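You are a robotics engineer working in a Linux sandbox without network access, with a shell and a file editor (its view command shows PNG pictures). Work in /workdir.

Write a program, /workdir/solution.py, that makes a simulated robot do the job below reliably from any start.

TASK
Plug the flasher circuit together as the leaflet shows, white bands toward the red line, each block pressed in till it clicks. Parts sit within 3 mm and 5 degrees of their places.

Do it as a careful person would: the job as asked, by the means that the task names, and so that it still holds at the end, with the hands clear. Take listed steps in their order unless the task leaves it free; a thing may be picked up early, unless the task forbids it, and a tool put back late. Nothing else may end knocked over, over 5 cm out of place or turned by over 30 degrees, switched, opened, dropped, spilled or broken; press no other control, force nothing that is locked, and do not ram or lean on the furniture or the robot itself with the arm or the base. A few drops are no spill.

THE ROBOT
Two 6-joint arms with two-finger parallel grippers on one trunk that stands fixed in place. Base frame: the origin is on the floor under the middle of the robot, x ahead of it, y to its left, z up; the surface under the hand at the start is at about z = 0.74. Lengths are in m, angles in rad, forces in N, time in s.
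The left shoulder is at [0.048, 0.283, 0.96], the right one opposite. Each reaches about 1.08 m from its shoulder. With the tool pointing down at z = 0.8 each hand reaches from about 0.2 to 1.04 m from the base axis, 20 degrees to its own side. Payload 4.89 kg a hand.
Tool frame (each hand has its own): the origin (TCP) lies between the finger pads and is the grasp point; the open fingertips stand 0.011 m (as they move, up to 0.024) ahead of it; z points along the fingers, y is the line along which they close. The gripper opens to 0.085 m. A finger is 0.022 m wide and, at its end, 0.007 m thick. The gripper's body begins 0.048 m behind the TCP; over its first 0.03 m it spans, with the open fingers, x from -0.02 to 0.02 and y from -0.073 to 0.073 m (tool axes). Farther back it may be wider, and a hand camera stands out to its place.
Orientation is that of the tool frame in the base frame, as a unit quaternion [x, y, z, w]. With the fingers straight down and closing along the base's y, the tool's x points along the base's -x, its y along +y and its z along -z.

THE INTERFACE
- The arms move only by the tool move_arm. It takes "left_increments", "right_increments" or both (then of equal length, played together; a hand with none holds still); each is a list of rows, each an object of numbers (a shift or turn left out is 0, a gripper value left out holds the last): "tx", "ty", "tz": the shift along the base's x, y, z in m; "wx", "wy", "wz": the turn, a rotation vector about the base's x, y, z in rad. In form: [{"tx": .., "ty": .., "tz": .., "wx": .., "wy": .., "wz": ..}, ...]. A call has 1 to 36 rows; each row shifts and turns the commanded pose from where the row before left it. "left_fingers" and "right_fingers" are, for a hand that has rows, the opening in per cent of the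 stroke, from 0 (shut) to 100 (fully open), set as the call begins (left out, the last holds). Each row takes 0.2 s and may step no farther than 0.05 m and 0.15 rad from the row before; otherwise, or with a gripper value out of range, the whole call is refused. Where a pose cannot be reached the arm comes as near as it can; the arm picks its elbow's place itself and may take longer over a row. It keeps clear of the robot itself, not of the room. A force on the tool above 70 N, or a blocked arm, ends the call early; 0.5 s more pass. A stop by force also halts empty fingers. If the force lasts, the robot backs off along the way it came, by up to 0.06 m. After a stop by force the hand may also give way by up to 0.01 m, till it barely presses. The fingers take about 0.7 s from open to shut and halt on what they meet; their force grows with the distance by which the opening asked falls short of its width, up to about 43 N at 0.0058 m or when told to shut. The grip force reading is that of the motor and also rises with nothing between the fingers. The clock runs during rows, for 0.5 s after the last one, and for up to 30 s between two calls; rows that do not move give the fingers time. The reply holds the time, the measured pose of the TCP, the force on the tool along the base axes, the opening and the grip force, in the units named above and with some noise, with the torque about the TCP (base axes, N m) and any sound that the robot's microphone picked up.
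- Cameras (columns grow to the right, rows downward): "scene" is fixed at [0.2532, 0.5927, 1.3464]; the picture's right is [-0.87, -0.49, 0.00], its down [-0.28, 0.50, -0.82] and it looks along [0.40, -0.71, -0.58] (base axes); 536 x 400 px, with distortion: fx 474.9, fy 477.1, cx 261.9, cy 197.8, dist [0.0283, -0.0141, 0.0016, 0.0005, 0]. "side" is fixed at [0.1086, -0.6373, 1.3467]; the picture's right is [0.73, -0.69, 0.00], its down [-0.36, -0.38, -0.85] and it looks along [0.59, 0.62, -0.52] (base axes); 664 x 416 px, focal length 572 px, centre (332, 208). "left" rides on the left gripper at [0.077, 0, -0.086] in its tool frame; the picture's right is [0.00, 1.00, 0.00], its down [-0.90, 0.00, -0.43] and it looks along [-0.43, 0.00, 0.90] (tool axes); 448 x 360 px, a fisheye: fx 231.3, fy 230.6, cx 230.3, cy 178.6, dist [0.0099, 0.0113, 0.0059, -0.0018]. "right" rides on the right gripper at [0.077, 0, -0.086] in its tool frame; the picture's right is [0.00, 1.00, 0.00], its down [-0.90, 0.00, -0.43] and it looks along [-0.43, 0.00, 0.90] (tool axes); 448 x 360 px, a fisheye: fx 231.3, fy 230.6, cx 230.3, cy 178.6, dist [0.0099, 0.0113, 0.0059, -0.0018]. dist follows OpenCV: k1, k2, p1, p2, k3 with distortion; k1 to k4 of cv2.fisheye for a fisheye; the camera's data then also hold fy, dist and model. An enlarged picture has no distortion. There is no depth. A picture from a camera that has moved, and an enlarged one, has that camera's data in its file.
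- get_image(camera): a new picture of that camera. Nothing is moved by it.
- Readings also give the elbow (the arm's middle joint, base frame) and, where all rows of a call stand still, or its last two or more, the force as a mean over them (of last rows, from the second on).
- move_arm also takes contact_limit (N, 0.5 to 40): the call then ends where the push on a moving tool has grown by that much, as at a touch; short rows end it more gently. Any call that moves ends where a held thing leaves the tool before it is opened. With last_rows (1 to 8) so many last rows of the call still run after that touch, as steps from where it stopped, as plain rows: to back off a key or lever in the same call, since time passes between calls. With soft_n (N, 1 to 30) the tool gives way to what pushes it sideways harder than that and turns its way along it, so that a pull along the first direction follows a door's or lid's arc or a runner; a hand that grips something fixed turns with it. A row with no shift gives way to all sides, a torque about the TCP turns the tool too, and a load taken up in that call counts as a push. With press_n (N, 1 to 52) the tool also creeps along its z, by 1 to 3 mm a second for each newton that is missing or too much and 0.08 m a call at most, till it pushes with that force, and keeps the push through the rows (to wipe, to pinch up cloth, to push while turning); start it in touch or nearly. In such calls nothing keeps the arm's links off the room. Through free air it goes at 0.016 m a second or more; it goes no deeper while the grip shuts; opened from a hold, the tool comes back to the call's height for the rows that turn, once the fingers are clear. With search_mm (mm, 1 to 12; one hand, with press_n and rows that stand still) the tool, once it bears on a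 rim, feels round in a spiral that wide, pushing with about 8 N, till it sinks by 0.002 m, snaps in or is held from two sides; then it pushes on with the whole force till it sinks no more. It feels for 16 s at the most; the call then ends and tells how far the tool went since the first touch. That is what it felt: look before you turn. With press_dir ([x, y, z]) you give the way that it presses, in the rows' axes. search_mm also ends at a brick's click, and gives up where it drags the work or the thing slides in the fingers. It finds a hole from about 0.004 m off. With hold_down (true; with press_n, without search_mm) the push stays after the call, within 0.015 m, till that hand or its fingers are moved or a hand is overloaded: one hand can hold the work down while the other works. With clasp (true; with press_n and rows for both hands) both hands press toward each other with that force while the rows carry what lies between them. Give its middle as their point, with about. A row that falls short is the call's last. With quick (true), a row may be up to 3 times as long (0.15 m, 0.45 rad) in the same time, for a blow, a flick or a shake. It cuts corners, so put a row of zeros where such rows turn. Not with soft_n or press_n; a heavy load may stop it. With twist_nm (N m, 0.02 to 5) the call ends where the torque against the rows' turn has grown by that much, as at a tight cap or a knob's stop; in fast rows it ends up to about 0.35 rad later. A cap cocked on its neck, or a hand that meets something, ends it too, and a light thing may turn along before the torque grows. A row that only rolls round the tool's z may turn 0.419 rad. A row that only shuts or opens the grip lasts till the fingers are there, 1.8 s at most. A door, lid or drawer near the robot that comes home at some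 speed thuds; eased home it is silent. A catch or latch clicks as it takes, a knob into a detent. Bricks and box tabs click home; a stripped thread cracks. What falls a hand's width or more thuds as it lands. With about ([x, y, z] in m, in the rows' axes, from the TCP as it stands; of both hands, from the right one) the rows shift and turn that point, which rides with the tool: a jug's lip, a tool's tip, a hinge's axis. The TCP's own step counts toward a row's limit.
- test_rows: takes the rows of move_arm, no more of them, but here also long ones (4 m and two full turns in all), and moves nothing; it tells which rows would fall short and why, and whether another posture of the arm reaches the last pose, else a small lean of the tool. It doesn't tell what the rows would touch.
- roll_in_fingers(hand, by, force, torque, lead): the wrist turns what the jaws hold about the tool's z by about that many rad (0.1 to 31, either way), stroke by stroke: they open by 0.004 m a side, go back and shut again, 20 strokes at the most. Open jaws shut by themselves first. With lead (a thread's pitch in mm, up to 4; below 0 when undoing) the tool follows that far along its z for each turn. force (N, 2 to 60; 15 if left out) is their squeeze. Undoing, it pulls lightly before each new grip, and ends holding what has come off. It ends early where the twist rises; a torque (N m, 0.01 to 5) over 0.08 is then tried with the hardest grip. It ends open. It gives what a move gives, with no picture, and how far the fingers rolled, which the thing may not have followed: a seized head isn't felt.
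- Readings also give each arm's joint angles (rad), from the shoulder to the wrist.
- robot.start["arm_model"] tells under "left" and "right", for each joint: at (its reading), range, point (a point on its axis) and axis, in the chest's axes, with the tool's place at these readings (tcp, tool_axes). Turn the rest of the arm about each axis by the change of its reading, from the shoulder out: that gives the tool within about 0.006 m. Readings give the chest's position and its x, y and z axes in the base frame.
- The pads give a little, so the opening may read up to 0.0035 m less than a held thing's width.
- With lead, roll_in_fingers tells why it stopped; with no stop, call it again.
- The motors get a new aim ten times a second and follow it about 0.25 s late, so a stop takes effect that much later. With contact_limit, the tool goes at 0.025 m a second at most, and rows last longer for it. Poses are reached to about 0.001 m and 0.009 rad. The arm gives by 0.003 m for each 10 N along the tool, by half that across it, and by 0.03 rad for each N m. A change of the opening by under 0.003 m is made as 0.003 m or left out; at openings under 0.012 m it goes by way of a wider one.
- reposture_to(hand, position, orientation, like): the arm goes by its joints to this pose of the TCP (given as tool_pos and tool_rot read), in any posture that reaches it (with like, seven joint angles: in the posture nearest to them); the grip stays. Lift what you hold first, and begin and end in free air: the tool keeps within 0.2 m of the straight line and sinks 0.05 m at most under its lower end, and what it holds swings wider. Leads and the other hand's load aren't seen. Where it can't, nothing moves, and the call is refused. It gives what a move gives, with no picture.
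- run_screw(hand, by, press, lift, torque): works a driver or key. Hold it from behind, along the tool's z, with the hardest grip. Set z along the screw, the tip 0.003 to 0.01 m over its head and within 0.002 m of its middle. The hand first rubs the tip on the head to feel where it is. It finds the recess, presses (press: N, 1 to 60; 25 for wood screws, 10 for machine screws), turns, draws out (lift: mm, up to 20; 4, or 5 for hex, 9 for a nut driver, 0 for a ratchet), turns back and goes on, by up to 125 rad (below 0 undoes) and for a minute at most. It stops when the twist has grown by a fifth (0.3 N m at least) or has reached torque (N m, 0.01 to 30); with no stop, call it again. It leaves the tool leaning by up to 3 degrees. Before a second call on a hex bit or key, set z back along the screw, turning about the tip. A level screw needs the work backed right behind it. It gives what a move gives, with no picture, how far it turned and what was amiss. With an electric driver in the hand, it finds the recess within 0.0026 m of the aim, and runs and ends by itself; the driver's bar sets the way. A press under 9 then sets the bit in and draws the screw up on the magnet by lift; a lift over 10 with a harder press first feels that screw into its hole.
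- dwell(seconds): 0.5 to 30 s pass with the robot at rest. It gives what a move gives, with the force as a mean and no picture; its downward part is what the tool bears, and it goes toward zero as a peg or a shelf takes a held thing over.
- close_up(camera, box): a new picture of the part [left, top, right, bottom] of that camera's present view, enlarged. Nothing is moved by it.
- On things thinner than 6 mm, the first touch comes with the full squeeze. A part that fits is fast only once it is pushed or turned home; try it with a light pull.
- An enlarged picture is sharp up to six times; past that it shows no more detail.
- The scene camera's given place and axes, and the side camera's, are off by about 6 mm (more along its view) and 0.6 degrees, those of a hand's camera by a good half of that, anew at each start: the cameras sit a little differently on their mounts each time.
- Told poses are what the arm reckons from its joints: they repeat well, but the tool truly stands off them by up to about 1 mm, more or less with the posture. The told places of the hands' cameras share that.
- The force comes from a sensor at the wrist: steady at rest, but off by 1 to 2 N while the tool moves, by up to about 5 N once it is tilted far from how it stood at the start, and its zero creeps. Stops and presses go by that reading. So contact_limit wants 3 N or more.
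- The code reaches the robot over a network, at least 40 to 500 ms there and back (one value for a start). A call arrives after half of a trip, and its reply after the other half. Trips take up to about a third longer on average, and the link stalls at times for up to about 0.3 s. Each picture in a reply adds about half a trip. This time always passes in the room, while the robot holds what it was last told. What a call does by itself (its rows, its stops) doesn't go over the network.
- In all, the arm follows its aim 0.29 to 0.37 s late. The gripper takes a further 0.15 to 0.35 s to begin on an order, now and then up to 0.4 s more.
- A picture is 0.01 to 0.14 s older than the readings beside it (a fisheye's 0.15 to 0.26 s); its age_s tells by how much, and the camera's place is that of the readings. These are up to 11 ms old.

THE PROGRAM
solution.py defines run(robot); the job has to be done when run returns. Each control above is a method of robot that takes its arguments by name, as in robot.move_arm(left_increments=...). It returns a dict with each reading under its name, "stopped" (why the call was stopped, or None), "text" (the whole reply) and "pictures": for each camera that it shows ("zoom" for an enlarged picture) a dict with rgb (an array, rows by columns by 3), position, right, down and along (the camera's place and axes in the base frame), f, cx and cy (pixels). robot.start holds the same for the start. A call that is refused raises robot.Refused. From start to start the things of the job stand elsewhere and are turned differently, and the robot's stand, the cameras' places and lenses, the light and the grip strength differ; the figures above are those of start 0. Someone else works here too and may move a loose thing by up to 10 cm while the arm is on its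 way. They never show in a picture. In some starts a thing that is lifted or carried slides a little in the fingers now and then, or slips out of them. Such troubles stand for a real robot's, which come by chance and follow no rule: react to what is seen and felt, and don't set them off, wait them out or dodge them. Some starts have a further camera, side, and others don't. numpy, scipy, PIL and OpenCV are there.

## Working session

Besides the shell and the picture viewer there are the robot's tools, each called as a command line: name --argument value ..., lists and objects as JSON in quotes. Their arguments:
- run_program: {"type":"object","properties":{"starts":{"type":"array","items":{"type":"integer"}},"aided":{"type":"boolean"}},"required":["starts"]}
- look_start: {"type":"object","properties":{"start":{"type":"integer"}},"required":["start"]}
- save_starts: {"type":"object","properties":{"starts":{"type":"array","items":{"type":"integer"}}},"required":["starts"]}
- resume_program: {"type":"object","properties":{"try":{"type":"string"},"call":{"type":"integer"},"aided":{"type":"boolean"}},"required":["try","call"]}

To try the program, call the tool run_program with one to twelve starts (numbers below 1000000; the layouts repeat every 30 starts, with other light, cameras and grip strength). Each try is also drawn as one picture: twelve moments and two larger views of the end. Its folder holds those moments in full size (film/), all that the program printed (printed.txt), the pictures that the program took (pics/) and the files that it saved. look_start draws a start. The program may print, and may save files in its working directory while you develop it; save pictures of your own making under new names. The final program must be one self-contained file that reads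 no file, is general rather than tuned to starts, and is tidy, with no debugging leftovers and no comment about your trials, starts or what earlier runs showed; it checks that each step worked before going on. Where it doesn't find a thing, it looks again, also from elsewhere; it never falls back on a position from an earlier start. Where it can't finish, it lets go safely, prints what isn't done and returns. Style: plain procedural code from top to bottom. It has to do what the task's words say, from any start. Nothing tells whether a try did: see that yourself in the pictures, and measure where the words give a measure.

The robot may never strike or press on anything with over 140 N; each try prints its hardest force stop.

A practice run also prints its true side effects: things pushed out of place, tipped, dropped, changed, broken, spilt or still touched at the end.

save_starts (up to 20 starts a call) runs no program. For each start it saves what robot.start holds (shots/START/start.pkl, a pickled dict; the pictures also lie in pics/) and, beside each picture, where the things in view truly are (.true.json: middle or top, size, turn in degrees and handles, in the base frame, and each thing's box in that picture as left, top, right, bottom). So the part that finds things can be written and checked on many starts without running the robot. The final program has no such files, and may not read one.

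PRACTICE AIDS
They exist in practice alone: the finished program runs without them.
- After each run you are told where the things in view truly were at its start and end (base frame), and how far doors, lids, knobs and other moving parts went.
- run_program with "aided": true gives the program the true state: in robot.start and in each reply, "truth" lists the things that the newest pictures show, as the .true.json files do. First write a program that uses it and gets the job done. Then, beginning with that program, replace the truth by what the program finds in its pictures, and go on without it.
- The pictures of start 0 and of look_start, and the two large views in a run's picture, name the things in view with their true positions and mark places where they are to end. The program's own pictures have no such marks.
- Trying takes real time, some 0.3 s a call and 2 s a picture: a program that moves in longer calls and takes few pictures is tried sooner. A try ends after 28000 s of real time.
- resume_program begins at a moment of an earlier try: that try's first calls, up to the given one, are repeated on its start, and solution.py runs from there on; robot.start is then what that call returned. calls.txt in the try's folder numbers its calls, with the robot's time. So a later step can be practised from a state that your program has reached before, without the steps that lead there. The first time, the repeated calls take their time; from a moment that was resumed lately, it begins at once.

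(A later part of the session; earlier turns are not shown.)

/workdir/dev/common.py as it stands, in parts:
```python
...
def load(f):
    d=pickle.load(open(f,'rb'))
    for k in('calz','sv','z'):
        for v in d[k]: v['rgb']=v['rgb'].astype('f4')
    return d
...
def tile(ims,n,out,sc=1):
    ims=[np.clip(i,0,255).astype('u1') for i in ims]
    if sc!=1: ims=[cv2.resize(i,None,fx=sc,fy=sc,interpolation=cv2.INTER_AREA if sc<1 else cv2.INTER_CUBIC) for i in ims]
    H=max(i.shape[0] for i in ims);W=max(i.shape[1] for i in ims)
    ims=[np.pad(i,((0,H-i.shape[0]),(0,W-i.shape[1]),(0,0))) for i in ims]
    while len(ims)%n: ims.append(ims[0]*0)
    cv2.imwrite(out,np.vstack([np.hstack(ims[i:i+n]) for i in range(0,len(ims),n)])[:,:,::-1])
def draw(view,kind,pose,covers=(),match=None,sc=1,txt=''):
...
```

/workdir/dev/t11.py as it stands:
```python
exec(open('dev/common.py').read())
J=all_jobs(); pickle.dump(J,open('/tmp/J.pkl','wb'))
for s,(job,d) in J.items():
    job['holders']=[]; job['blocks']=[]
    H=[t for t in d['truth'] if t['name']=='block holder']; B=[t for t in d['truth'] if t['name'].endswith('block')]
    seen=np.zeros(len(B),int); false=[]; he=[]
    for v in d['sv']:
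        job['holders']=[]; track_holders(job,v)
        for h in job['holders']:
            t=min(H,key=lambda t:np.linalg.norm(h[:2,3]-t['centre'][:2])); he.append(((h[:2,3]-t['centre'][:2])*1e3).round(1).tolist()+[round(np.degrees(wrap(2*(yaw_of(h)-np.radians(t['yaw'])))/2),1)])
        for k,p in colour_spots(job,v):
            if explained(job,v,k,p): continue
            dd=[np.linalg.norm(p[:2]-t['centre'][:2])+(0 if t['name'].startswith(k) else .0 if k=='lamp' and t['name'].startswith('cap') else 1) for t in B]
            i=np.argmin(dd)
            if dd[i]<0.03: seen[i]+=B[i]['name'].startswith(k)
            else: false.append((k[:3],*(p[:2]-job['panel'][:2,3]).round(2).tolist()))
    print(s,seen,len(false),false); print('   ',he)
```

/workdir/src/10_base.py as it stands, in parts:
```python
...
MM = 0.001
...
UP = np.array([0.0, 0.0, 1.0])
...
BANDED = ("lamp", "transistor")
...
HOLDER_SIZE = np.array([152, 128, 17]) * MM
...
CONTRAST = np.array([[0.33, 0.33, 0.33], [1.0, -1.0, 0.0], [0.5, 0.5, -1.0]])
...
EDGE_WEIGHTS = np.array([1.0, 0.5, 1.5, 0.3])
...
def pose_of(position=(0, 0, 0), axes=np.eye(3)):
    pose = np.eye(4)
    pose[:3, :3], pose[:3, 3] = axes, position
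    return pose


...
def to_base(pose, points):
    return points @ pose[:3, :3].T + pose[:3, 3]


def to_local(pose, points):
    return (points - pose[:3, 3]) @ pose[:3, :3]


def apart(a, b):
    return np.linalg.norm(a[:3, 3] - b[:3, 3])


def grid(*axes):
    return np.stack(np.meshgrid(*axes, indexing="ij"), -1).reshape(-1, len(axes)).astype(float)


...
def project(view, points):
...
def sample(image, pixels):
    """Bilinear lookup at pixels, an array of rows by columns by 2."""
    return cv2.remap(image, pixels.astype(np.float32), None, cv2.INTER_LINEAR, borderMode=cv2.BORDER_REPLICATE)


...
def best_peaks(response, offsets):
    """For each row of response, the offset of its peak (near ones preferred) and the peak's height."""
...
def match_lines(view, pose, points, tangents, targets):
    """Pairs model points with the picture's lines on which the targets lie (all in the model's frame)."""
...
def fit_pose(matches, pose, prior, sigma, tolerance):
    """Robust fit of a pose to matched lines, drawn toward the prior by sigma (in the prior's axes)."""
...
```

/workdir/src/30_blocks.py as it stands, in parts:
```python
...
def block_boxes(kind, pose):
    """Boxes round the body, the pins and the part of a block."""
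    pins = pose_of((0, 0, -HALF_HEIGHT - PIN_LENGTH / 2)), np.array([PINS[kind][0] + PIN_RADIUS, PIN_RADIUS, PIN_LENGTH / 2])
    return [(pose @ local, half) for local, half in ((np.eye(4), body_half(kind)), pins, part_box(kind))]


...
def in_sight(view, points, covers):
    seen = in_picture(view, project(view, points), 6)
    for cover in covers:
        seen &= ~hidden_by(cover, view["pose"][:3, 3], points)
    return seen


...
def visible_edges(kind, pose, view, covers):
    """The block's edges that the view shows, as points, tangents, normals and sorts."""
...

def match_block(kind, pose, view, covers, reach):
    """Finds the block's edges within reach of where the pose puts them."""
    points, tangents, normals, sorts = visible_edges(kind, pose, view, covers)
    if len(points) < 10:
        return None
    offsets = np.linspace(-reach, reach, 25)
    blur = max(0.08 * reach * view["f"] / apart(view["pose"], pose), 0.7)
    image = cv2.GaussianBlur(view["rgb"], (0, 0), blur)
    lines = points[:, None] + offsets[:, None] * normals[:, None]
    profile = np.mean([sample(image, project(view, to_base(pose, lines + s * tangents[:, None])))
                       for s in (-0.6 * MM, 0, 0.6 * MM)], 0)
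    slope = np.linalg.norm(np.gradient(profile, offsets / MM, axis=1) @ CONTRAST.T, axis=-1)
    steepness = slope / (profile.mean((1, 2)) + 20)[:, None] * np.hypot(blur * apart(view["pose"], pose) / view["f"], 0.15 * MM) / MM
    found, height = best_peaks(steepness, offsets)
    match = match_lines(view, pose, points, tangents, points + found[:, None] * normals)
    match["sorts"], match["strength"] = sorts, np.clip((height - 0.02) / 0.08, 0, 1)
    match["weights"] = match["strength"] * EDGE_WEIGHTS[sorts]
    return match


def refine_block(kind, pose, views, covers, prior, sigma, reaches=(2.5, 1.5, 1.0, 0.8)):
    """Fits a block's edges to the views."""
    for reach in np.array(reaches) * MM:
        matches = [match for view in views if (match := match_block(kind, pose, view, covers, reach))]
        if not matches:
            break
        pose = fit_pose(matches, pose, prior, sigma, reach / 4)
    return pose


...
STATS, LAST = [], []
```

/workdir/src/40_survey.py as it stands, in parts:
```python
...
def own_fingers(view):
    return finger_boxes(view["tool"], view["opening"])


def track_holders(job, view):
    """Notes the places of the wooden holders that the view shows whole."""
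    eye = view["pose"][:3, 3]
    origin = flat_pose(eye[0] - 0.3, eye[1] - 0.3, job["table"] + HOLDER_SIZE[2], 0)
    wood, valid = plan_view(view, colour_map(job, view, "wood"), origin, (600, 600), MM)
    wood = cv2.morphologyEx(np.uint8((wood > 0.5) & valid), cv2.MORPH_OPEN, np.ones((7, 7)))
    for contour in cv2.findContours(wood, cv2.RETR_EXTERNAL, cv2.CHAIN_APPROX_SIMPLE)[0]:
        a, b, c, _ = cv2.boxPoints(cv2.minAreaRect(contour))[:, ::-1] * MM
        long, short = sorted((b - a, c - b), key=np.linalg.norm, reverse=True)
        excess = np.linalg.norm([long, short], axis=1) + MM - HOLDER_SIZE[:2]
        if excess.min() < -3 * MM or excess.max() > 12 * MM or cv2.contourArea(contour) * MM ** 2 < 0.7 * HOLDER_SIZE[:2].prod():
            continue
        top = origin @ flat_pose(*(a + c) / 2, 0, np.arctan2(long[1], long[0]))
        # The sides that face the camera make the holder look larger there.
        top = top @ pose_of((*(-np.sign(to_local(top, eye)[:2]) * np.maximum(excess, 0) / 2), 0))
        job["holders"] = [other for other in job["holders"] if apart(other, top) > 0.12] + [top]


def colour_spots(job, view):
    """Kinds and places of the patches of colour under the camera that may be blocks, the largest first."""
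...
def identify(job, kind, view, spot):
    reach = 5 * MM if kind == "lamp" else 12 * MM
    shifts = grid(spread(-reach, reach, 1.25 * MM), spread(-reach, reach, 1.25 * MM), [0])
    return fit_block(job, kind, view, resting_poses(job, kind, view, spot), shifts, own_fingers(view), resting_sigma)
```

```bash
cd /workdir && python3 - <<'E'
s=open('src/30_blocks.py').read()
a=s.index('def match_block'); b=s.index('def refine_block')
s=s[:a]+'''def match_edges(view, pose, points, tangents, normals, reach):
    """Finds a model's edges within reach of where the pose puts them."""
    offsets, pixel = np.linspace(-reach, reach, 25), apart(view["pose"], pose) / view["f"]
    blur = max(0.08 * reach / pixel, 0.7)
    image = cv2.GaussianBlur(view["rgb"], (0, 0), blur)
    lines = points[:, None] + offsets[:, None] * normals[:, None]
    profile = np.mean([sample(image, project(view, to_base(pose, lines + s * tangents[:, None])))
                       for s in (-0.6 * MM, 0, 0.6 * MM)], 0)
    slope = np.linalg.norm(np.gradient(profile, offsets, axis=1) @ CONTRAST.T, axis=-1)
    found, height = best_peaks(slope * np.hypot(blur * pixel, 0.15 * MM) / (profile.mean((1, 2)) + 20)[:, None], offsets)
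    match = match_lines(view, pose, points, tangents, points + found[:, None] * normals)
    match["weights"] = np.clip((height - 0.02) / 0.08, 0, 1)
    return match


def match_block(kind, pose, view, covers, reach):
    points, tangents, normals, sorts = visible_edges(kind, pose, view, covers)
    if len(points) < 10:
        return None
    match = match_edges(view, pose, points, tangents, normals, reach)
    return dict(match, sorts=sorts, strength=match["weights"], weights=match["weights"] * EDGE_WEIGHTS[sorts])


'''+s[b:]
open('src/30_blocks.py','w').write(s)
s=open('src/40_survey.py').read()
s=s.replace('''        # The sides that face the camera make the holder look larger there.
        top = top @ pose_of((*(-np.sign(to_local(top, eye)[:2]) * np.maximum(excess, 0) / 2), 0))
        job["holders"] = [other for other in job["holders"] if apart(other, top) > 0.12] + [top]
''','''        job["holders"] = [other for other in job["holders"] if apart(other, top) > 0.12] + [refine_holder(view, top)]
''')
s=s.replace('''def track_holders''','''def refine_holder(view, top):
    half, prior = np.r_[HOLDER_SIZE[:2] / 2, 0], top
    normals = np.repeat([[1, 0, 0], [0, 1, 0], [-1, 0, 0], [0, -1, 0]], 25, 0)
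    tangents = np.cross(UP, normals)
    points = (normals + tangents * np.tile(np.linspace(-0.95, 0.95, 25), 4)[:, None]) * half
    for reach in np.array([8, 5, 3, 2]) * MM:
        match = match_edges(view, top, points, tangents, normals, reach)
        match["weights"] *= in_sight(view, to_base(top, points), own_fingers(view))
        top = fit_pose([match], top, prior, [0.01, 0.01, 1e-4, 1e-3, 1e-3, 0.05], reach / 4)
    return top


def track_holders''')
open('src/40_survey.py','w').write(s)
E
python3 dev/t11.py | tail -20 | grep np.float | sed 's/np.float64//g'
cat > dev/t12.py <<'E'
exec(open('dev/common.py').read())
J=pickle.load(open('/tmp/J.pkl','rb')); res=[]; ims=[]
part=int(sys.argv[1])
for s,(job,d) in list(J.items())[part::2]:
    job['holders']=[]; job['blocks']=[]
    for v in d['sv']: track_holders(job,v)
    for n,v in enumerate(d['z']):
        t=v['t']; kind=t['name'].split()[0]; c=np.array(t['centre'])
        sp=[p for k,p in colour_spots(job,d['sv'][v['sv']]) if k==kind and np.linalg.norm(p[:2]-c[:2])<0.03]
        if not sp: print(s,n,kind,'no spot'); continue
        t0=time.time(); pose=identify(job,kind,v,sp[0]); p=LAST[0]
        bb=np.concatenate([to_base(b,grid(*zip(-h,h))) for b,h in block_boxes(kind,p)]); L=to_local(p,bb); cc=to_base(p,(L.min(0)+L.max(0))/2)
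        up=p[2,:3].round(1); e=(cc-c)*1e3
        bad=pose is None or np.abs(e).max()>2.5 or (t['tilt']>45 and up[1]>-0.9 and kind in BANDED)
        print(s,n,kind,'ok ' if not bad else 'BAD',np.round(STATS,2),np.round(LAST[1][:3]),up,e.round(1),round(time.time()-t0,1))
        if bad: ims.append(draw(v,kind,p,txt=f'{s} {n}'))
if ims: tile(ims,4,f'v/a{part}.png')
E
export OMP_NUM_THREADS=1 OPENBLAS_NUM_THREADS=1; (python3 dev/t12.py 0 > /tmp/o0 &  python3 dev/t12.py 1 > /tmp/o1; wait); cat /tmp/o0 /tmp/o1
```

```text
    [[-0.7, -0.7, (-0.1)], [-0.2, -0.2, (0.2)], [-1.1, -0.6, (0.2)]]
    [[-0.8, -0.4, (0.1)], [-0.1, -0.5, (0.2)], [-0.2, -0.1, (-0.1)], [0.3, -1.0, (0.1)], [-0.6, -0.9, (0.0)], [-1.1, -1.6, (0.3)], [-0.9, -1.4, (-0.2)], [-1.4, -1.2, (0.3)]]
    [[-0.5, -0.3, (-0.1)], [-1.0, -0.2, (0.1)], [-0.9, -0.9, (0.1)], [-1.0, -0.5, (-0.2)], [-1.1, -0.8, (0.1)]]
    [[-0.3, -1.3, (-0.2)], [-2.3, -1.5, (-0.8)], [-2.0, 0.7, (-0.8)], [0.1, -3.1, (0.2)], [0.9, -0.4, (-0.8)], [0.8, -1.6, (-0.9)]]
    [[-1.2, -0.7, (-0.4)], [-1.2, -1.1, (-0.1)], [-1.0, 0.8, (-0.6)], [0.9, 0.0, (-0.6)], [1.0, -1.7, (-0.4)], [-0.3, -1.8, (0.0)]]
    [[-2.1, -1.5, (-0.5)], [-0.8, -1.0, (-0.2)], [-1.6, -0.5, (-0.5)], [0.0, -1.0, (-0.2)], [-0.2, -2.1, (-0.5)], [-0.8, -2.1, (-0.2)]]
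    [[-1.2, -0.7, (-0.1)], [-0.8, -0.5, (-0.1)], [-0.4, -0.4, (-0.1)], [-0.8, 0.1, (-0.1)], [-0.2, -1.3, (-0.0)], [0.4, -0.3, (-0.3)], [-0.9, -1.0, (-0.3)]]
    [[-0.1, -0.5, (0.1)], [0.3, -0.8, (0.4)], [0.3, -0.7, (0.1)], [0.3, -1.3, (0.3)], [-0.6, -1.6, (0.2)], [-0.7, -1.6, (0.2)], [-1.2, -1.2, (0.1)], [-1.2, -1.2, (0.2)]]
    [[-1.7, 0.3, (-0.1)], [-0.7, 0.2, (0.0)], [-0.9, 0.7, (-0.1)], [-0.6, -0.1, (0.2)], [-0.6, -0.0, (-0.3)], [-1.1, -0.3, (0.2)], [-0.8, -0.4, (-0.2)], [-1.4, -0.5, (0.3)]]
    [[-1.1, -0.5, (-0.0)], [-0.5, -0.4, (-0.1)], [-0.8, -0.5, (0.1)], [-1.0, 0.2, (0.0)], [-0.9, -0.9, (0.1)], [-0.2, -0.3, (-0.3)], [-1.1, -0.8, (0.0)], [-0.1, -0.8, (-0.2)]]
3 0 blue ok  [86.66 71.9   0.82  0.98] [87. 79. 48.] [ 0. -1. -0.] [ 0.  -0.3 -0.3] 1.0
3 1 lamp ok  [81.47 62.95  0.75  0.96] [81. 50. 32.] [ 0. -1.  0.] [-0.2 -0.  -0.3] 1.9
3 2 transistor ok  [67.19 61.33  0.6   1.  ] [67. 32. 30.] [ 0. -1. -0.] [ 0.4 -0.2 -0.3] 1.7
3 3 yellow no spot
3 4 purple BAD [45.44 59.75  0.88  0.39] [45. 44. 33.] [ 0. -0.  1.] [ 1.9 -2.  -4.2] 2.3
3 5 yellow ok  [47.11 42.83  0.93  1.  ] [47. 47. 40.] [-0.  0.  1.] [ 0.1  0.1 -0. ] 1.6
3 6 lamp ok  [73.22 44.55  0.59  0.95] [73. 43. 36.] [-0. -1. -0.] [-0.  -0.  -0.4] 0.9
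3 7 blue BAD [19.9  26.45  0.35  0.55] [20. 17. 17.] [-0. -1.  0.] [-4.6 -6.5 -0.2] 0.8
3 8 blue ok  [51.59 48.17  0.63  1.  ] [52. 44. 42.] [-0. -1.  0.] [ 0.6 -0.5 -0.4] 0.7
3 9 lamp no spot
3 10 purple BAD [48.47 49.96  0.77  0.65] [48. 48. 48.] [ 0. -0.  1.] [ 0.2 -2.1 -4.2] 1.8
3 11 capacitor ok  [55.76 44.59  0.74  1.  ] [56. 52. 35.] [-0. -1. -0.] [ 0.4  0.5 -0.4] 0.9
3 12 purple BAD [48.48 56.22  0.83  0.53] [48. 48. 36.] [0. 0. 1.] [-0.2  1.9 -4.3] 2.2
3 13 yellow no spot
3 14 purple BAD [39.68 59.27  0.87  0.33] [40. 39. 24.] [0. 0. 1.] [ 1.9  1.9 -4.2] 2.2
3 15 transistor ok  [70.21 58.96  0.64  1.  ] [70. 32. 23.] [ 0. -1.  0.] [-0.3 -0.3 -0.4] 1.6
3 16 blue BAD [70.67 47.27  0.51  0.97] [71. 68. 38.] [-0. -1.  0.] [-4.6 -5.9 -0.4] 1.1
3 17 purple ok  [31.82 30.84  0.67  1.  ] [32. 32. 24.] [-0. -0.  1.] [-0.3  0.1  0.2] 1.9
9 0 lamp BAD [79.36 47.22  0.76  1.  ] [79. 79. 54.] [-0.  0.  1.] [ 0.1 -0.1 -4.9] 2.1
9 1 transistor ok  [50.28 52.66  0.57  0.62] [50. 20. 19.] [ 0. -1.  0.] [-0.5  0.1 -0.3] 1.8
9 2 purple BAD [39.16 57.59  0.85  0.32] [39. 39. 32.] [ 0. -0.  1.] [ 2.2 -1.3 -4.2] 2.5
9 3 capacitor ok  [56.55 52.9   0.7   1.  ] [57. 50. 33.] [ 0. -1.  0.] [-0.5 -0.5 -0.2] 1.1
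9 4 lamp ok  [101.34  65.45   0.71   0.69] [101.  86.  67.] [-0. -0.  1.] [-0.2  0.3 -0.2] 2.4
9 5 capacitor no spot
9 6 blue ok  [60.41 53.23  0.58  0.93] [60. 56. 46.] [ 0. -1.  0.] [ 0.3 -0.2 -0.5] 1.2
9 7 purple BAD [27.06 34.85  0.76  0.47] [27. 27. 27.] [0. 0. 1.] [-0.4 -1.4 -4.3] 2.0
9 8 lamp ok  [76.14 49.79  0.75  0.85] [76. 67. 46.] [ 0. -0.  1.] [ 0.  -0.  -0.3] 1.8
9 9 blue ok  [71.59 49.31  0.64  0.93] [72. 67. 45.] [ 0. -1. -0.] [-0.4 -0.1 -0.5] 1.0
9 10 yellow no spot
9 11 blue ok  [58.68 50.93  0.55  0.94] [59. 52. 42.] [-0. -1.  0.] [-0.6 -0.2 -0.4] 0.9
9 12 yellow ok  [48.33 42.04  0.64  1.  ] [48. 47. 25.] [ 0. -1. -0.] [ 0.3  0.3 -0.1] 0.8
9 13 transistor BAD [26.   45.52  0.45  0.37] [26. 22.  8.] [-0. -1.  0.] [-3.5  2.3 -0.2] 1.6
9 14 purple ok  [30.39 28.75  0.63  1.  ] [30. 30. 24.] [0. 0. 1.] [-0.4 -0.   0.4] 1.4
19 0 blue ok  [56.07 48.85  0.64  0.84] [56. 52. 41.] [ 0. -1.  0.] [ 0.8 -0.1 -0.4] 0.7
19 1 transistor ok  [70.73 58.03  0.63  1.  ] [71. 31. 27.] [-0. -1. -0.] [ 0.7  0.3 -0.4] 1.3
19 2 purple BAD [41.18 60.14  0.88  0.32] [41. 40. 30.] [-0.  0.  1.] [ 1.7 -2.7 -4.1] 1.9
19 3 transistor no spot
19 4 blue ok  [49.69 44.65  0.59  1.  ] [50. 44. 21.] [ 0. -1.  0.] [-0.2 -0.2 -0.6] 0.7
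19 5 blue ok  [32.45 37.27  0.56  0.77] [32. 23. 11.] [ 0. -1. -0.] [ 1.6  1.1 -0.3] 0.8
19 6 purple ok  [55.28 57.31  0.84  0.62] [55. 55. 50.] [-0.  0.  1.] [-0.7  0.3 -0.1] 1.9
19 7 transistor ok  [70.14 50.67  0.55  1.  ] [70. 32. 30.] [-0. -1. -0.] [-0.5 -0.7 -0.4] 1.4
19 8 lamp BAD [29.87 38.43  0.4   0.73] [30. 23. 18.] [ 0. -1.  0.] [ 0.6 -0.2 -0.2] 0.8
19 9 yellow ok  [45.   43.35  0.94  1.  ] [45. 45. 36.] [-0.  0.  1.] [1.1 0.6 0.3] 1.4
19 10 purple BAD [27.36 28.9   0.43  0.66] [27. 27. 22.] [-0.  0.  1.] [ 1.6 10.3  0.4] 1.7
19 11 yellow BAD [51.46 43.78  0.58  1.  ] [51. 49. 26.] [-0. -1. -0.] [-7.  -3.8 -0.1] 0.6
19 12 lamp ok  [68.67 48.85  0.58  0.87] [69. 46. 43.] [ 0. -1.  0.] [ 0.1  0.3 -0.3] 0.8
19 13 yellow ok  [63.62 63.18  0.93  0.68] [64. 64. 54.] [0. 0. 1.] [ 1.6 -0.8 -0. ] 1.8
19 14 purple ok  [18.23 51.59  0.76  0.2 ] [18. 18. 11.] [-0. -0.  1.] [ 1.8 -0.6  0. ] 2.2
19 15 lamp ok  [75.79 45.2   0.54  1.  ] [76. 36. 35.] [-0. -1.  0.] [ 0.5 -1.3 -0.2] 0.8
19 16 capacitor ok  [53.82 56.65  0.75  1.  ] [54. 50. 36.] [-0. -1.  0.] [ 0.3 -0.3 -0.3] 0.6
19 17 purple ok  [44.34 43.46  0.94  1.  ] [44. 44. 39.] [ 0. -0.  1.] [ 0.3 -0.9 -0. ] 1.3
28 0 transistor ok  [82.27 58.36  0.49  0.91] [82. 49. 45.] [-0. -1.  0.] [0.5 0.3 0. ] 2.4
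28 1 yellow ok  [47.73 42.84  0.56  1.  ] [48. 47. 22.] [-0. -1.  0.] [0.1 0.4 0. ] 1.0
28 2 blue ok  [45.03 37.91  0.58  1.  ] [45. 42. 17.] [-0. -1.  0.] [ 0.6 -1.1  0.2] 0.8
28 3 purple BAD [66.31 58.94  0.87  0.75] [66. 65. 48.] [ 0. -0.  1.] [ 1.2 -2.1 -3.8] 1.9
28 4 transistor ok  [96.5  80.22  0.68  0.93] [96. 64. 57.] [ 0. -1.  0.] [-0.1  0.5  0.1] 1.7
28 5 lamp ok  [83.86 74.33  0.74  1.  ] [84. 33. 27.] [-0. -1.  0.] [ 0.1 -0.3 -0.1] 0.8
28 6 capacitor ok  [69.75 64.95  0.71  0.88] [70. 62. 42.] [ 0. -1.  0.] [-0.1  0.3  0.1] 0.8
28 7 lamp ok  [74.7  45.92  0.7   0.96] [75. 62. 51.] [0. 0. 1.] [ 0.7 -0.5  0.1] 1.8
28 8 purple BAD [38.05 55.78  0.82  0.38] [38. 36. 26.] [-0. -0.  1.] [ 1.5  1.6 -3.7] 1.8
28 9 capacitor BAD [71.85 48.27  0.52  0.99] [72. 72. 44.] [-0. -1.  0.] [ 0.3 -5.   0.1] 1.0
28 10 purple ok  [43.07 42.18  0.92  1.  ] [43. 43. 31.] [-0. -0.  1.] [0.9 0.5 0.7] 1.3
28 11 lamp ok  [101.85  64.46   0.7    0.9 ] [102.  93.  70.] [-0.  0.  1.] [-0.  -0.1  0.2] 1.7
28 12 transistor ok  [43.41 43.9   0.51  0.85] [43. 29. 27.] [-0. -1.  0.] [-0.6  0.5  0.2] 1.4
28 13 blue ok  [45.38 56.93  0.86  0.5 ] [45. 44. 15.] [-0. -1. -0.] [ 1.   0.2 -0. ] 0.6
28 14 purple ok  [41.77 53.27  0.78  0.43] [42. 42. 37.] [-0. -0.  1.] [0.4 0.1 0.5] 1.6
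0 0 purple BAD [49.02 58.76  0.86  0.42] [49. 49. 37.] [ 0. -0.  1.] [ 1.4 -0.8 -3.8] 2.1
0 1 lamp no spot
0 2 yellow ok  [29.8  29.03  0.63  1.  ] [30. 29. 22.] [-0. -0.  1.] [-0.1  1.   0.7] 1.7
0 3 blue ok  [54.89 49.42  0.65  0.79] [55. 50. 39.] [ 0. -1.  0.] [-0.4  0.2  0.1] 1.0
0 4 yellow BAD [58.23 49.56  0.54  0.91] [58. 56. 33.] [ 0. -1.  0.] [-5.2  6.3  0.1] 1.1
0 5 purple BAD [52.26 43.89  0.88  0.73] [52. 51. 41.] [0. 0. 1.] [ 0.  -1.  -3.9] 2.2
0 6 lamp ok  [67.86 50.26  0.6   1.  ] [68. 35. 25.] [-0. -1.  0.] [-0.6  0.3  0.2] 1.1
0 7 capacitor ok  [75.85 56.41  0.61  0.99] [76. 72. 53.] [-0. -1. -0.] [-0.4  0.1  0.1] 0.8
0 8 capacitor ok  [55.18 43.66  0.7   1.  ] [55. 55. 32.] [ 0. -1. -0.] [-0.5  0.1  0.2] 0.6
0 9 yellow ok  [72.86 59.56  0.66  0.93] [73. 67. 46.] [-0. -1.  0.] [-0.9  0.4  0.2] 0.8
0 10 purple ok  [24.83 37.87  0.82  0.34] [25. 25. 24.] [-0.  0.  1.] [-0.   0.6  0.5] 1.6
0 11 transistor ok  [38.78 47.46  0.47  0.44] [39. 14.  4.] [ 0. -1.  0.] [-0.2  0.4  0.2] 1.7
0 12 capacitor ok  [57.6  50.46  0.66  0.89] [58. 50. 44.] [ 0. -1.  0.] [-0.9 -0.1  0.2] 1.1
0 13 purple no spot
0 14 blue ok  [60.24 32.83  0.55  0.99] [60. 58. 42.] [-0. -1.  0.] [0.2 0.6 0.3] 1.1
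0 15 transistor ok  [59.61 58.33  0.57  1.  ] [60. 32. 31.] [ 0. -1.  0.] [0.6 0.6 0.2] 2.0
0 16 purple BAD [16.4  52.57  0.77  0.19] [16. 16. 16.] [0. 0. 1.] [ 2.2  2.  -3.8] 2.7
0 17 transistor ok  [92.26 75.07  0.74  0.91] [92. 53. 44.] [ 0. -1.  0.] [-0.2  0.6  0.2] 2.2
0 18 blue ok  [47.45 57.45  0.73  0.73] [47. 38. 25.] [ 0. -1.  0.] [-0.8  0.1 -0.1] 1.1
0 19 purple ok  [32.62 30.01  0.7   1.  ] [33. 32. 30.] [0. 0. 1.] [-0.4  0.4  0.8] 1.9
4 0 blue ok  [40.97 41.55  0.55  0.95] [41. 40. 19.] [-0. -1. -0.] [0.4 0.1 0.2] 0.8
4 1 capacitor BAD [58.56 64.12  0.7   0.64] [59. 55. 23.] [-0. -1.  0.] [-4.9 -0.7 -0.1] 1.1
4 2 lamp no spot
4 3 purple no spot
4 4 yellow BAD [30.67 43.89  0.58  0.43] [31. 30. 11.] [-0. -1.  0.] [ 7.4 -1.6  0. ] 0.9
4 5 capacitor ok  [55.6  54.72  0.72  1.  ] [56. 47. 22.] [ 0. -1.  0.] [ 0.2 -0.3  0.1] 0.8
4 6 lamp BAD [44.22 34.89  0.42  0.9 ] [44. 26. 24.] [-0. -1.  0.] [1.  0.7 0.3] 1.0
4 7 transistor ok  [58.43 59.96  0.59  0.76] [58. 24. 24.] [ 0. -1. -0.] [ 0.6  0.5 -0.1] 2.0
4 8 purple BAD [57.07 54.67  0.88  0.67] [57. 56. 50.] [-0. -0.  1.] [ 0.6 -1.5 -3.8] 1.9
4 9 lamp ok  [73.48 48.36  0.66  0.97] [73. 46. 27.] [-0. -1.  0.] [ 0.7 -0.5  0.2] 1.5
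4 10 purple BAD [53.49 61.35  0.9   0.58] [53. 53. 42.] [ 0. -0.  1.] [ 0.4  2.  -3.7] 1.6
4 11 transistor ok  [62.7  56.46  0.55  1.  ] [63. 31. 27.] [-0. -1.  0.] [-0.1 -0.1  0.1] 1.4
4 12 capacitor ok  [38.44 64.49  0.7   0.35] [38. 32. 24.] [ 0. -1.  0.] [-0.2  0.3 -0.1] 0.8
4 13 purple ok  [34.42 33.63  0.73  1.  ] [34. 34. 26.] [-0.  0.  1.] [-0.1 -1.   0.6] 2.3
4 14 yellow ok  [55.75 51.92  0.68  1.  ] [56. 48. 29.] [ 0. -1.  0.] [ 0.4  0.4 -0. ] 1.2
4 15 purple no spot
4 16 blue ok  [31.84 48.03  0.63  0.51] [32. 28. 11.] [ 0. -1. -0.] [-0.4 -1.  -0.1] 1.1
4 17 purple BAD [35.54 32.7   0.4   0.8 ] [36. 29. 29.] [-1. -0.  0.] [ 3.8  1.6 -8.6] 2.4
12 0 blue ok  [54.26 59.91  0.79  0.65] [54. 45. 34.] [ 0. -1.  0.] [ 0.9 -1.1  0.4] 1.0
12 1 lamp ok  [52.64 42.93  0.51  1.  ] [53. 52. 27.] [ 0. -1.  0.] [ 1.  -0.7  0.8] 1.5
12 2 purple BAD [45.68 55.87  0.93  0.39] [46. 45. 29.] [-0. -0.  1.] [ 3.  -2.7 -3.5] 1.7
12 3 transistor ok  [63.21 62.55  0.61  1.  ] [63. 22. 21.] [-0. -1.  0.] [0.1 0.7 0.6] 1.3
12 4 capacitor no spot
12 5 blue ok  [48.   45.09  0.59  0.84] [48. 47. 45.] [-0. -1. -0.] [ 1.7 -1.6  0.7] 0.8
12 6 transistor ok  [75.4  66.09  0.65  0.96] [75. 44. 42.] [-0. -1.  0.] [ 0.9 -1.4  0.5] 1.5
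12 7 yellow ok  [75.07 62.02  0.67  0.92] [75. 65. 47.] [-0. -1.  0.] [ 0.1 -1.   0.6] 0.8
12 8 purple BAD [58.42 56.    0.92  0.67] [58. 58. 34.] [0. 0. 1.] [ 1.1 -2.5 -3.5] 2.0
12 9 blue ok  [55.74 50.39  0.59  1.  ] [56. 48. 39.] [ 0. -1.  0.] [-0.6 -0.5  0.7] 0.9
12 10 purple BAD [41.59 61.64  0.91  0.34] [42. 41. 22.] [ 0. -0.  1.] [ 1.  -0.3 -3.4] 2.1
12 11 yellow no spot
12 12 purple no spot
12 13 capacitor ok  [54.07 53.86  0.71  0.97] [54. 49. 20.] [-0. -1.  0.] [ 1.7 -1.9  0.6] 0.8
12 14 purple no spot
12 15 lamp ok  [81.8  53.14  0.7   1.  ] [82. 47. 36.] [ 0. -1. -0.] [0.5 0.9 0.5] 0.9
12 16 purple ok  [30.29 28.06  0.61  1.  ] [30. 30. 28.] [0. 0. 1.] [ 0.6 -0.6  1.2] 1.5
22 0 capacitor BAD [69.81 42.89  0.56  0.98] [70. 69. 57.] [ 0. -1.  0.] [ 3.2 -2.5 -1.1] 1.1
22 1 transistor no spot
22 2 purple BAD [41.36 52.81  0.85  0.39] [41. 41. 30.] [-0.  0.  1.] [ 1.  -3.4 -4.8] 2.5
22 3 yellow no spot
22 4 yellow BAD [53.03 47.41  0.62  1.  ] [53. 52. 29.] [-0. -1. -0.] [ 6.3  4.4 -0.8] 0.9
22 5 capacitor BAD [62.76 36.05  0.56  0.91] [63. 62. 32.] [-0. -1. -0.] [ 5.4 -0.8 -0.9] 1.1
22 6 lamp ok  [85.71 58.43  0.58  0.97] [86. 40. 23.] [ 0. -1.  0.] [-0.9 -1.8 -0.9] 1.1
22 7 transistor ok  [68.83 51.34  0.56  0.99] [69. 33. 32.] [ 0. -1.  0.] [ 0.8 -0.  -1. ] 1.3
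22 8 purple ok  [53.5  54.42  0.84  0.64] [54. 53. 50.] [-0.  0.  1.] [-0.9 -0.4 -0.5] 1.7
22 9 transistor ok  [91.46 55.98  0.47  0.89] [91. 63. 55.] [-0. -1.  0.] [ 0.2 -1.5 -1. ] 2.1
22 10 blue ok  [74.75 52.02  0.76  1.  ] [75. 74. 45.] [ 0. -0.  1.] [ 0.3 -1.3 -0.6] 1.0
22 11 blue ok  [44.6  41.2   0.54  1.  ] [45. 37. 28.] [ 0. -1.  0.] [ 0.2 -1.7 -0.8] 0.7
22 12 purple BAD [35.61 54.91  0.81  0.35] [36. 35. 34.] [-0.  0.  1.] [ 0.5  1.6 -4.6] 1.9
22 13 transistor ok  [73.28 70.38  0.6   0.79] [73. 39. 38.] [ 0. -1.  0.] [ 0.5 -1.5 -1. ] 2.0
22 14 lamp ok  [64.62 56.33  0.62  0.95] [65. 37. 37.] [-0. -1.  0.] [ 0.1 -1.6 -0.8] 1.2
22 15 capacitor ok  [60.38 49.25  0.68  0.98] [60. 54. 44.] [-0. -1. -0.] [ 0.8  0.4 -1. ] 1.2
22 16 purple ok  [17.63 47.82  0.76  0.19] [18. 18. 16.] [-0.  0.  1.] [ 0.3 -1.3 -0.4] 2.0
22 17 capacitor BAD [74.95 55.14  0.6   0.95] [75. 71. 47.] [-0. -1.  0.] [ 5.5 -0.9 -1.1] 1.1
22 18 purple ok  [33.21 30.63  0.67  1.  ] [33. 33. 25.] [0. 0. 1.] [-0.3 -1.1 -0.3] 1.7
11 0 blue ok  [46.48 36.46  0.56  1.  ] [46. 44. 26.] [-0. -1. -0.] [ 0.8  0.2 -0. ] 1.1
11 1 lamp ok  [61.98 46.94  0.61  1.  ] [62. 23. 22.] [ 0. -1. -0.] [ 0.4 -0.7 -0.3] 1.3
11 2 purple BAD [24.56 44.44  0.93  0.23] [25. 24. 19.] [-0.  0.  1.] [ 3.4 -2.1 -4.3] 2.4
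11 3 capacitor BAD [54.95 52.08  0.69  1.  ] [55. 54. 29.] [ 0. -1. -0.] [-2.3  3.5 -0.5] 1.0
11 4 capacitor ok  [52.95 54.21  0.71  1.  ] [53. 50. 30.] [-0. -1.  0.] [-0.1  0.  -0.2] 0.9
11 5 transistor ok  [87.7  67.2   0.66  1.  ] [88. 48. 32.] [ 0. -1.  0.] [-0.1 -0.2 -0.2] 1.8
11 6 yellow ok  [88.3  68.02  0.74  1.  ] [88. 77. 32.] [-0. -1.  0.] [ 1.1 -0.  -0.4] 1.2
11 7 purple BAD [51.21 55.7   0.86  0.59] [51. 50. 48.] [ 0. -0.  1.] [ 1.2 -2.2 -4. ] 2.4
11 8 purple BAD [46.46 60.17  0.88  0.47] [46. 46. 32.] [0. 0. 1.] [ 0.3  1.5 -4. ] 2.4
11 9 lamp ok  [67.92 57.98  0.69  1.  ] [68. 31. 27.] [-0. -1.  0.] [ 0.6 -0.4 -0.3] 1.1
11 10 blue ok  [83.8  61.2   0.67  0.93] [84. 74. 54.] [-0. -1.  0.] [-0.2 -0.1 -0.3] 1.2
11 11 purple no spot
11 12 purple ok  [11.05 38.7   0.81  0.15] [11. 11. 10.] [0. 0. 1.] [ 0.  -0.5  0.4] 2.1
11 13 yellow ok  [56.09 59.21  0.78  1.  ] [56. 53. 23.] [ 0. -1. -0.] [ 0.1 -1.4 -0.2] 0.8
11 14 transistor no spot
11 15 purple ok  [35.95 33.7   0.73  1.  ] [36. 36. 27.] [-0. -0.  1.] [-0.2 -0.6  0.3] 1.5
14 0 capacitor ok  [54.06 40.37  0.68  1.  ] [54. 50. 43.] [-0. -1. -0.] [-0.4  0.5 -0.2] 0.6
14 1 purple BAD [27.83 55.18  0.81  0.25] [28. 27. 21.] [ 0. -0.  1.] [ 2.  -1.4 -4. ] 1.6
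14 2 yellow no spot
14 3 lamp ok  [57.06 43.78  0.52  1.  ] [57. 45. 24.] [ 0. -1.  0.] [ 0.2  0.5 -0. ] 1.7
14 4 lamp BAD [30.73 30.77  0.4   1.  ] [31. 26. 21.] [ 0. -1. -0.] [-0.6 -0.1  0.1] 0.8
14 5 transistor ok  [90.24 76.04  0.64  0.78] [90. 50. 40.] [-0. -1.  0.] [-0.3 -0.1 -0.2] 1.9
14 6 yellow ok  [66.68 52.62  0.69  0.91] [67. 64. 46.] [-0. -1.  0.] [-0.5  0.7  0. ] 0.7
14 7 purple BAD [24.94 20.06  0.43  0.71] [25. 24. 24.] [ 0. -0.  1.] [ 0.4 -9.2 -4.3] 1.5
14 8 transistor ok  [79.68 76.43  0.75  0.83] [80. 37. 18.] [ 0. -1.  0.] [-0.3  0.6 -0.2] 1.3
14 9 transistor no spot
14 10 purple BAD [30.13 46.29  0.8   0.37] [30. 30. 29.] [0. 0. 1.] [-0.1  1.8 -4. ] 1.6
14 11 capacitor ok  [58.51 58.04  0.64  0.93] [59. 51. 32.] [ 0. -1.  0.] [ 0.4  0.1 -0.2] 0.8
14 12 purple ok  [34.22 33.89  0.74  1.  ] [34. 34. 23.] [-0.  0.  1.] [0.4 0.3 0.4] 1.4
14 13 blue ok  [43.   38.36  0.5   1.  ] [43. 42. 17.] [ 0. -1.  0.] [ 0.1 -0.8 -0. ] 0.7
14 14 capacitor ok  [70.28 45.2   0.49  0.96] [70. 68. 43.] [ 0. -1.  0.] [-0.7  0.2 -0. ] 0.9
14 15 purple BAD [21.08 54.6   0.8   0.21] [21. 20. 16.] [0. 0. 1.] [ 1.8  1.8 -4. ] 1.9
14 16 blue ok  [39.35 38.27  0.5   1.  ] [39. 33. 24.] [ 0. -1. -0.] [1.1 1.2 0.1] 0.6
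14 17 purple ok  [33.68 30.84  0.67  1.  ] [34. 33. 25.] [-0. -0.  1.] [0.3 0.1 0.5] 1.6
```

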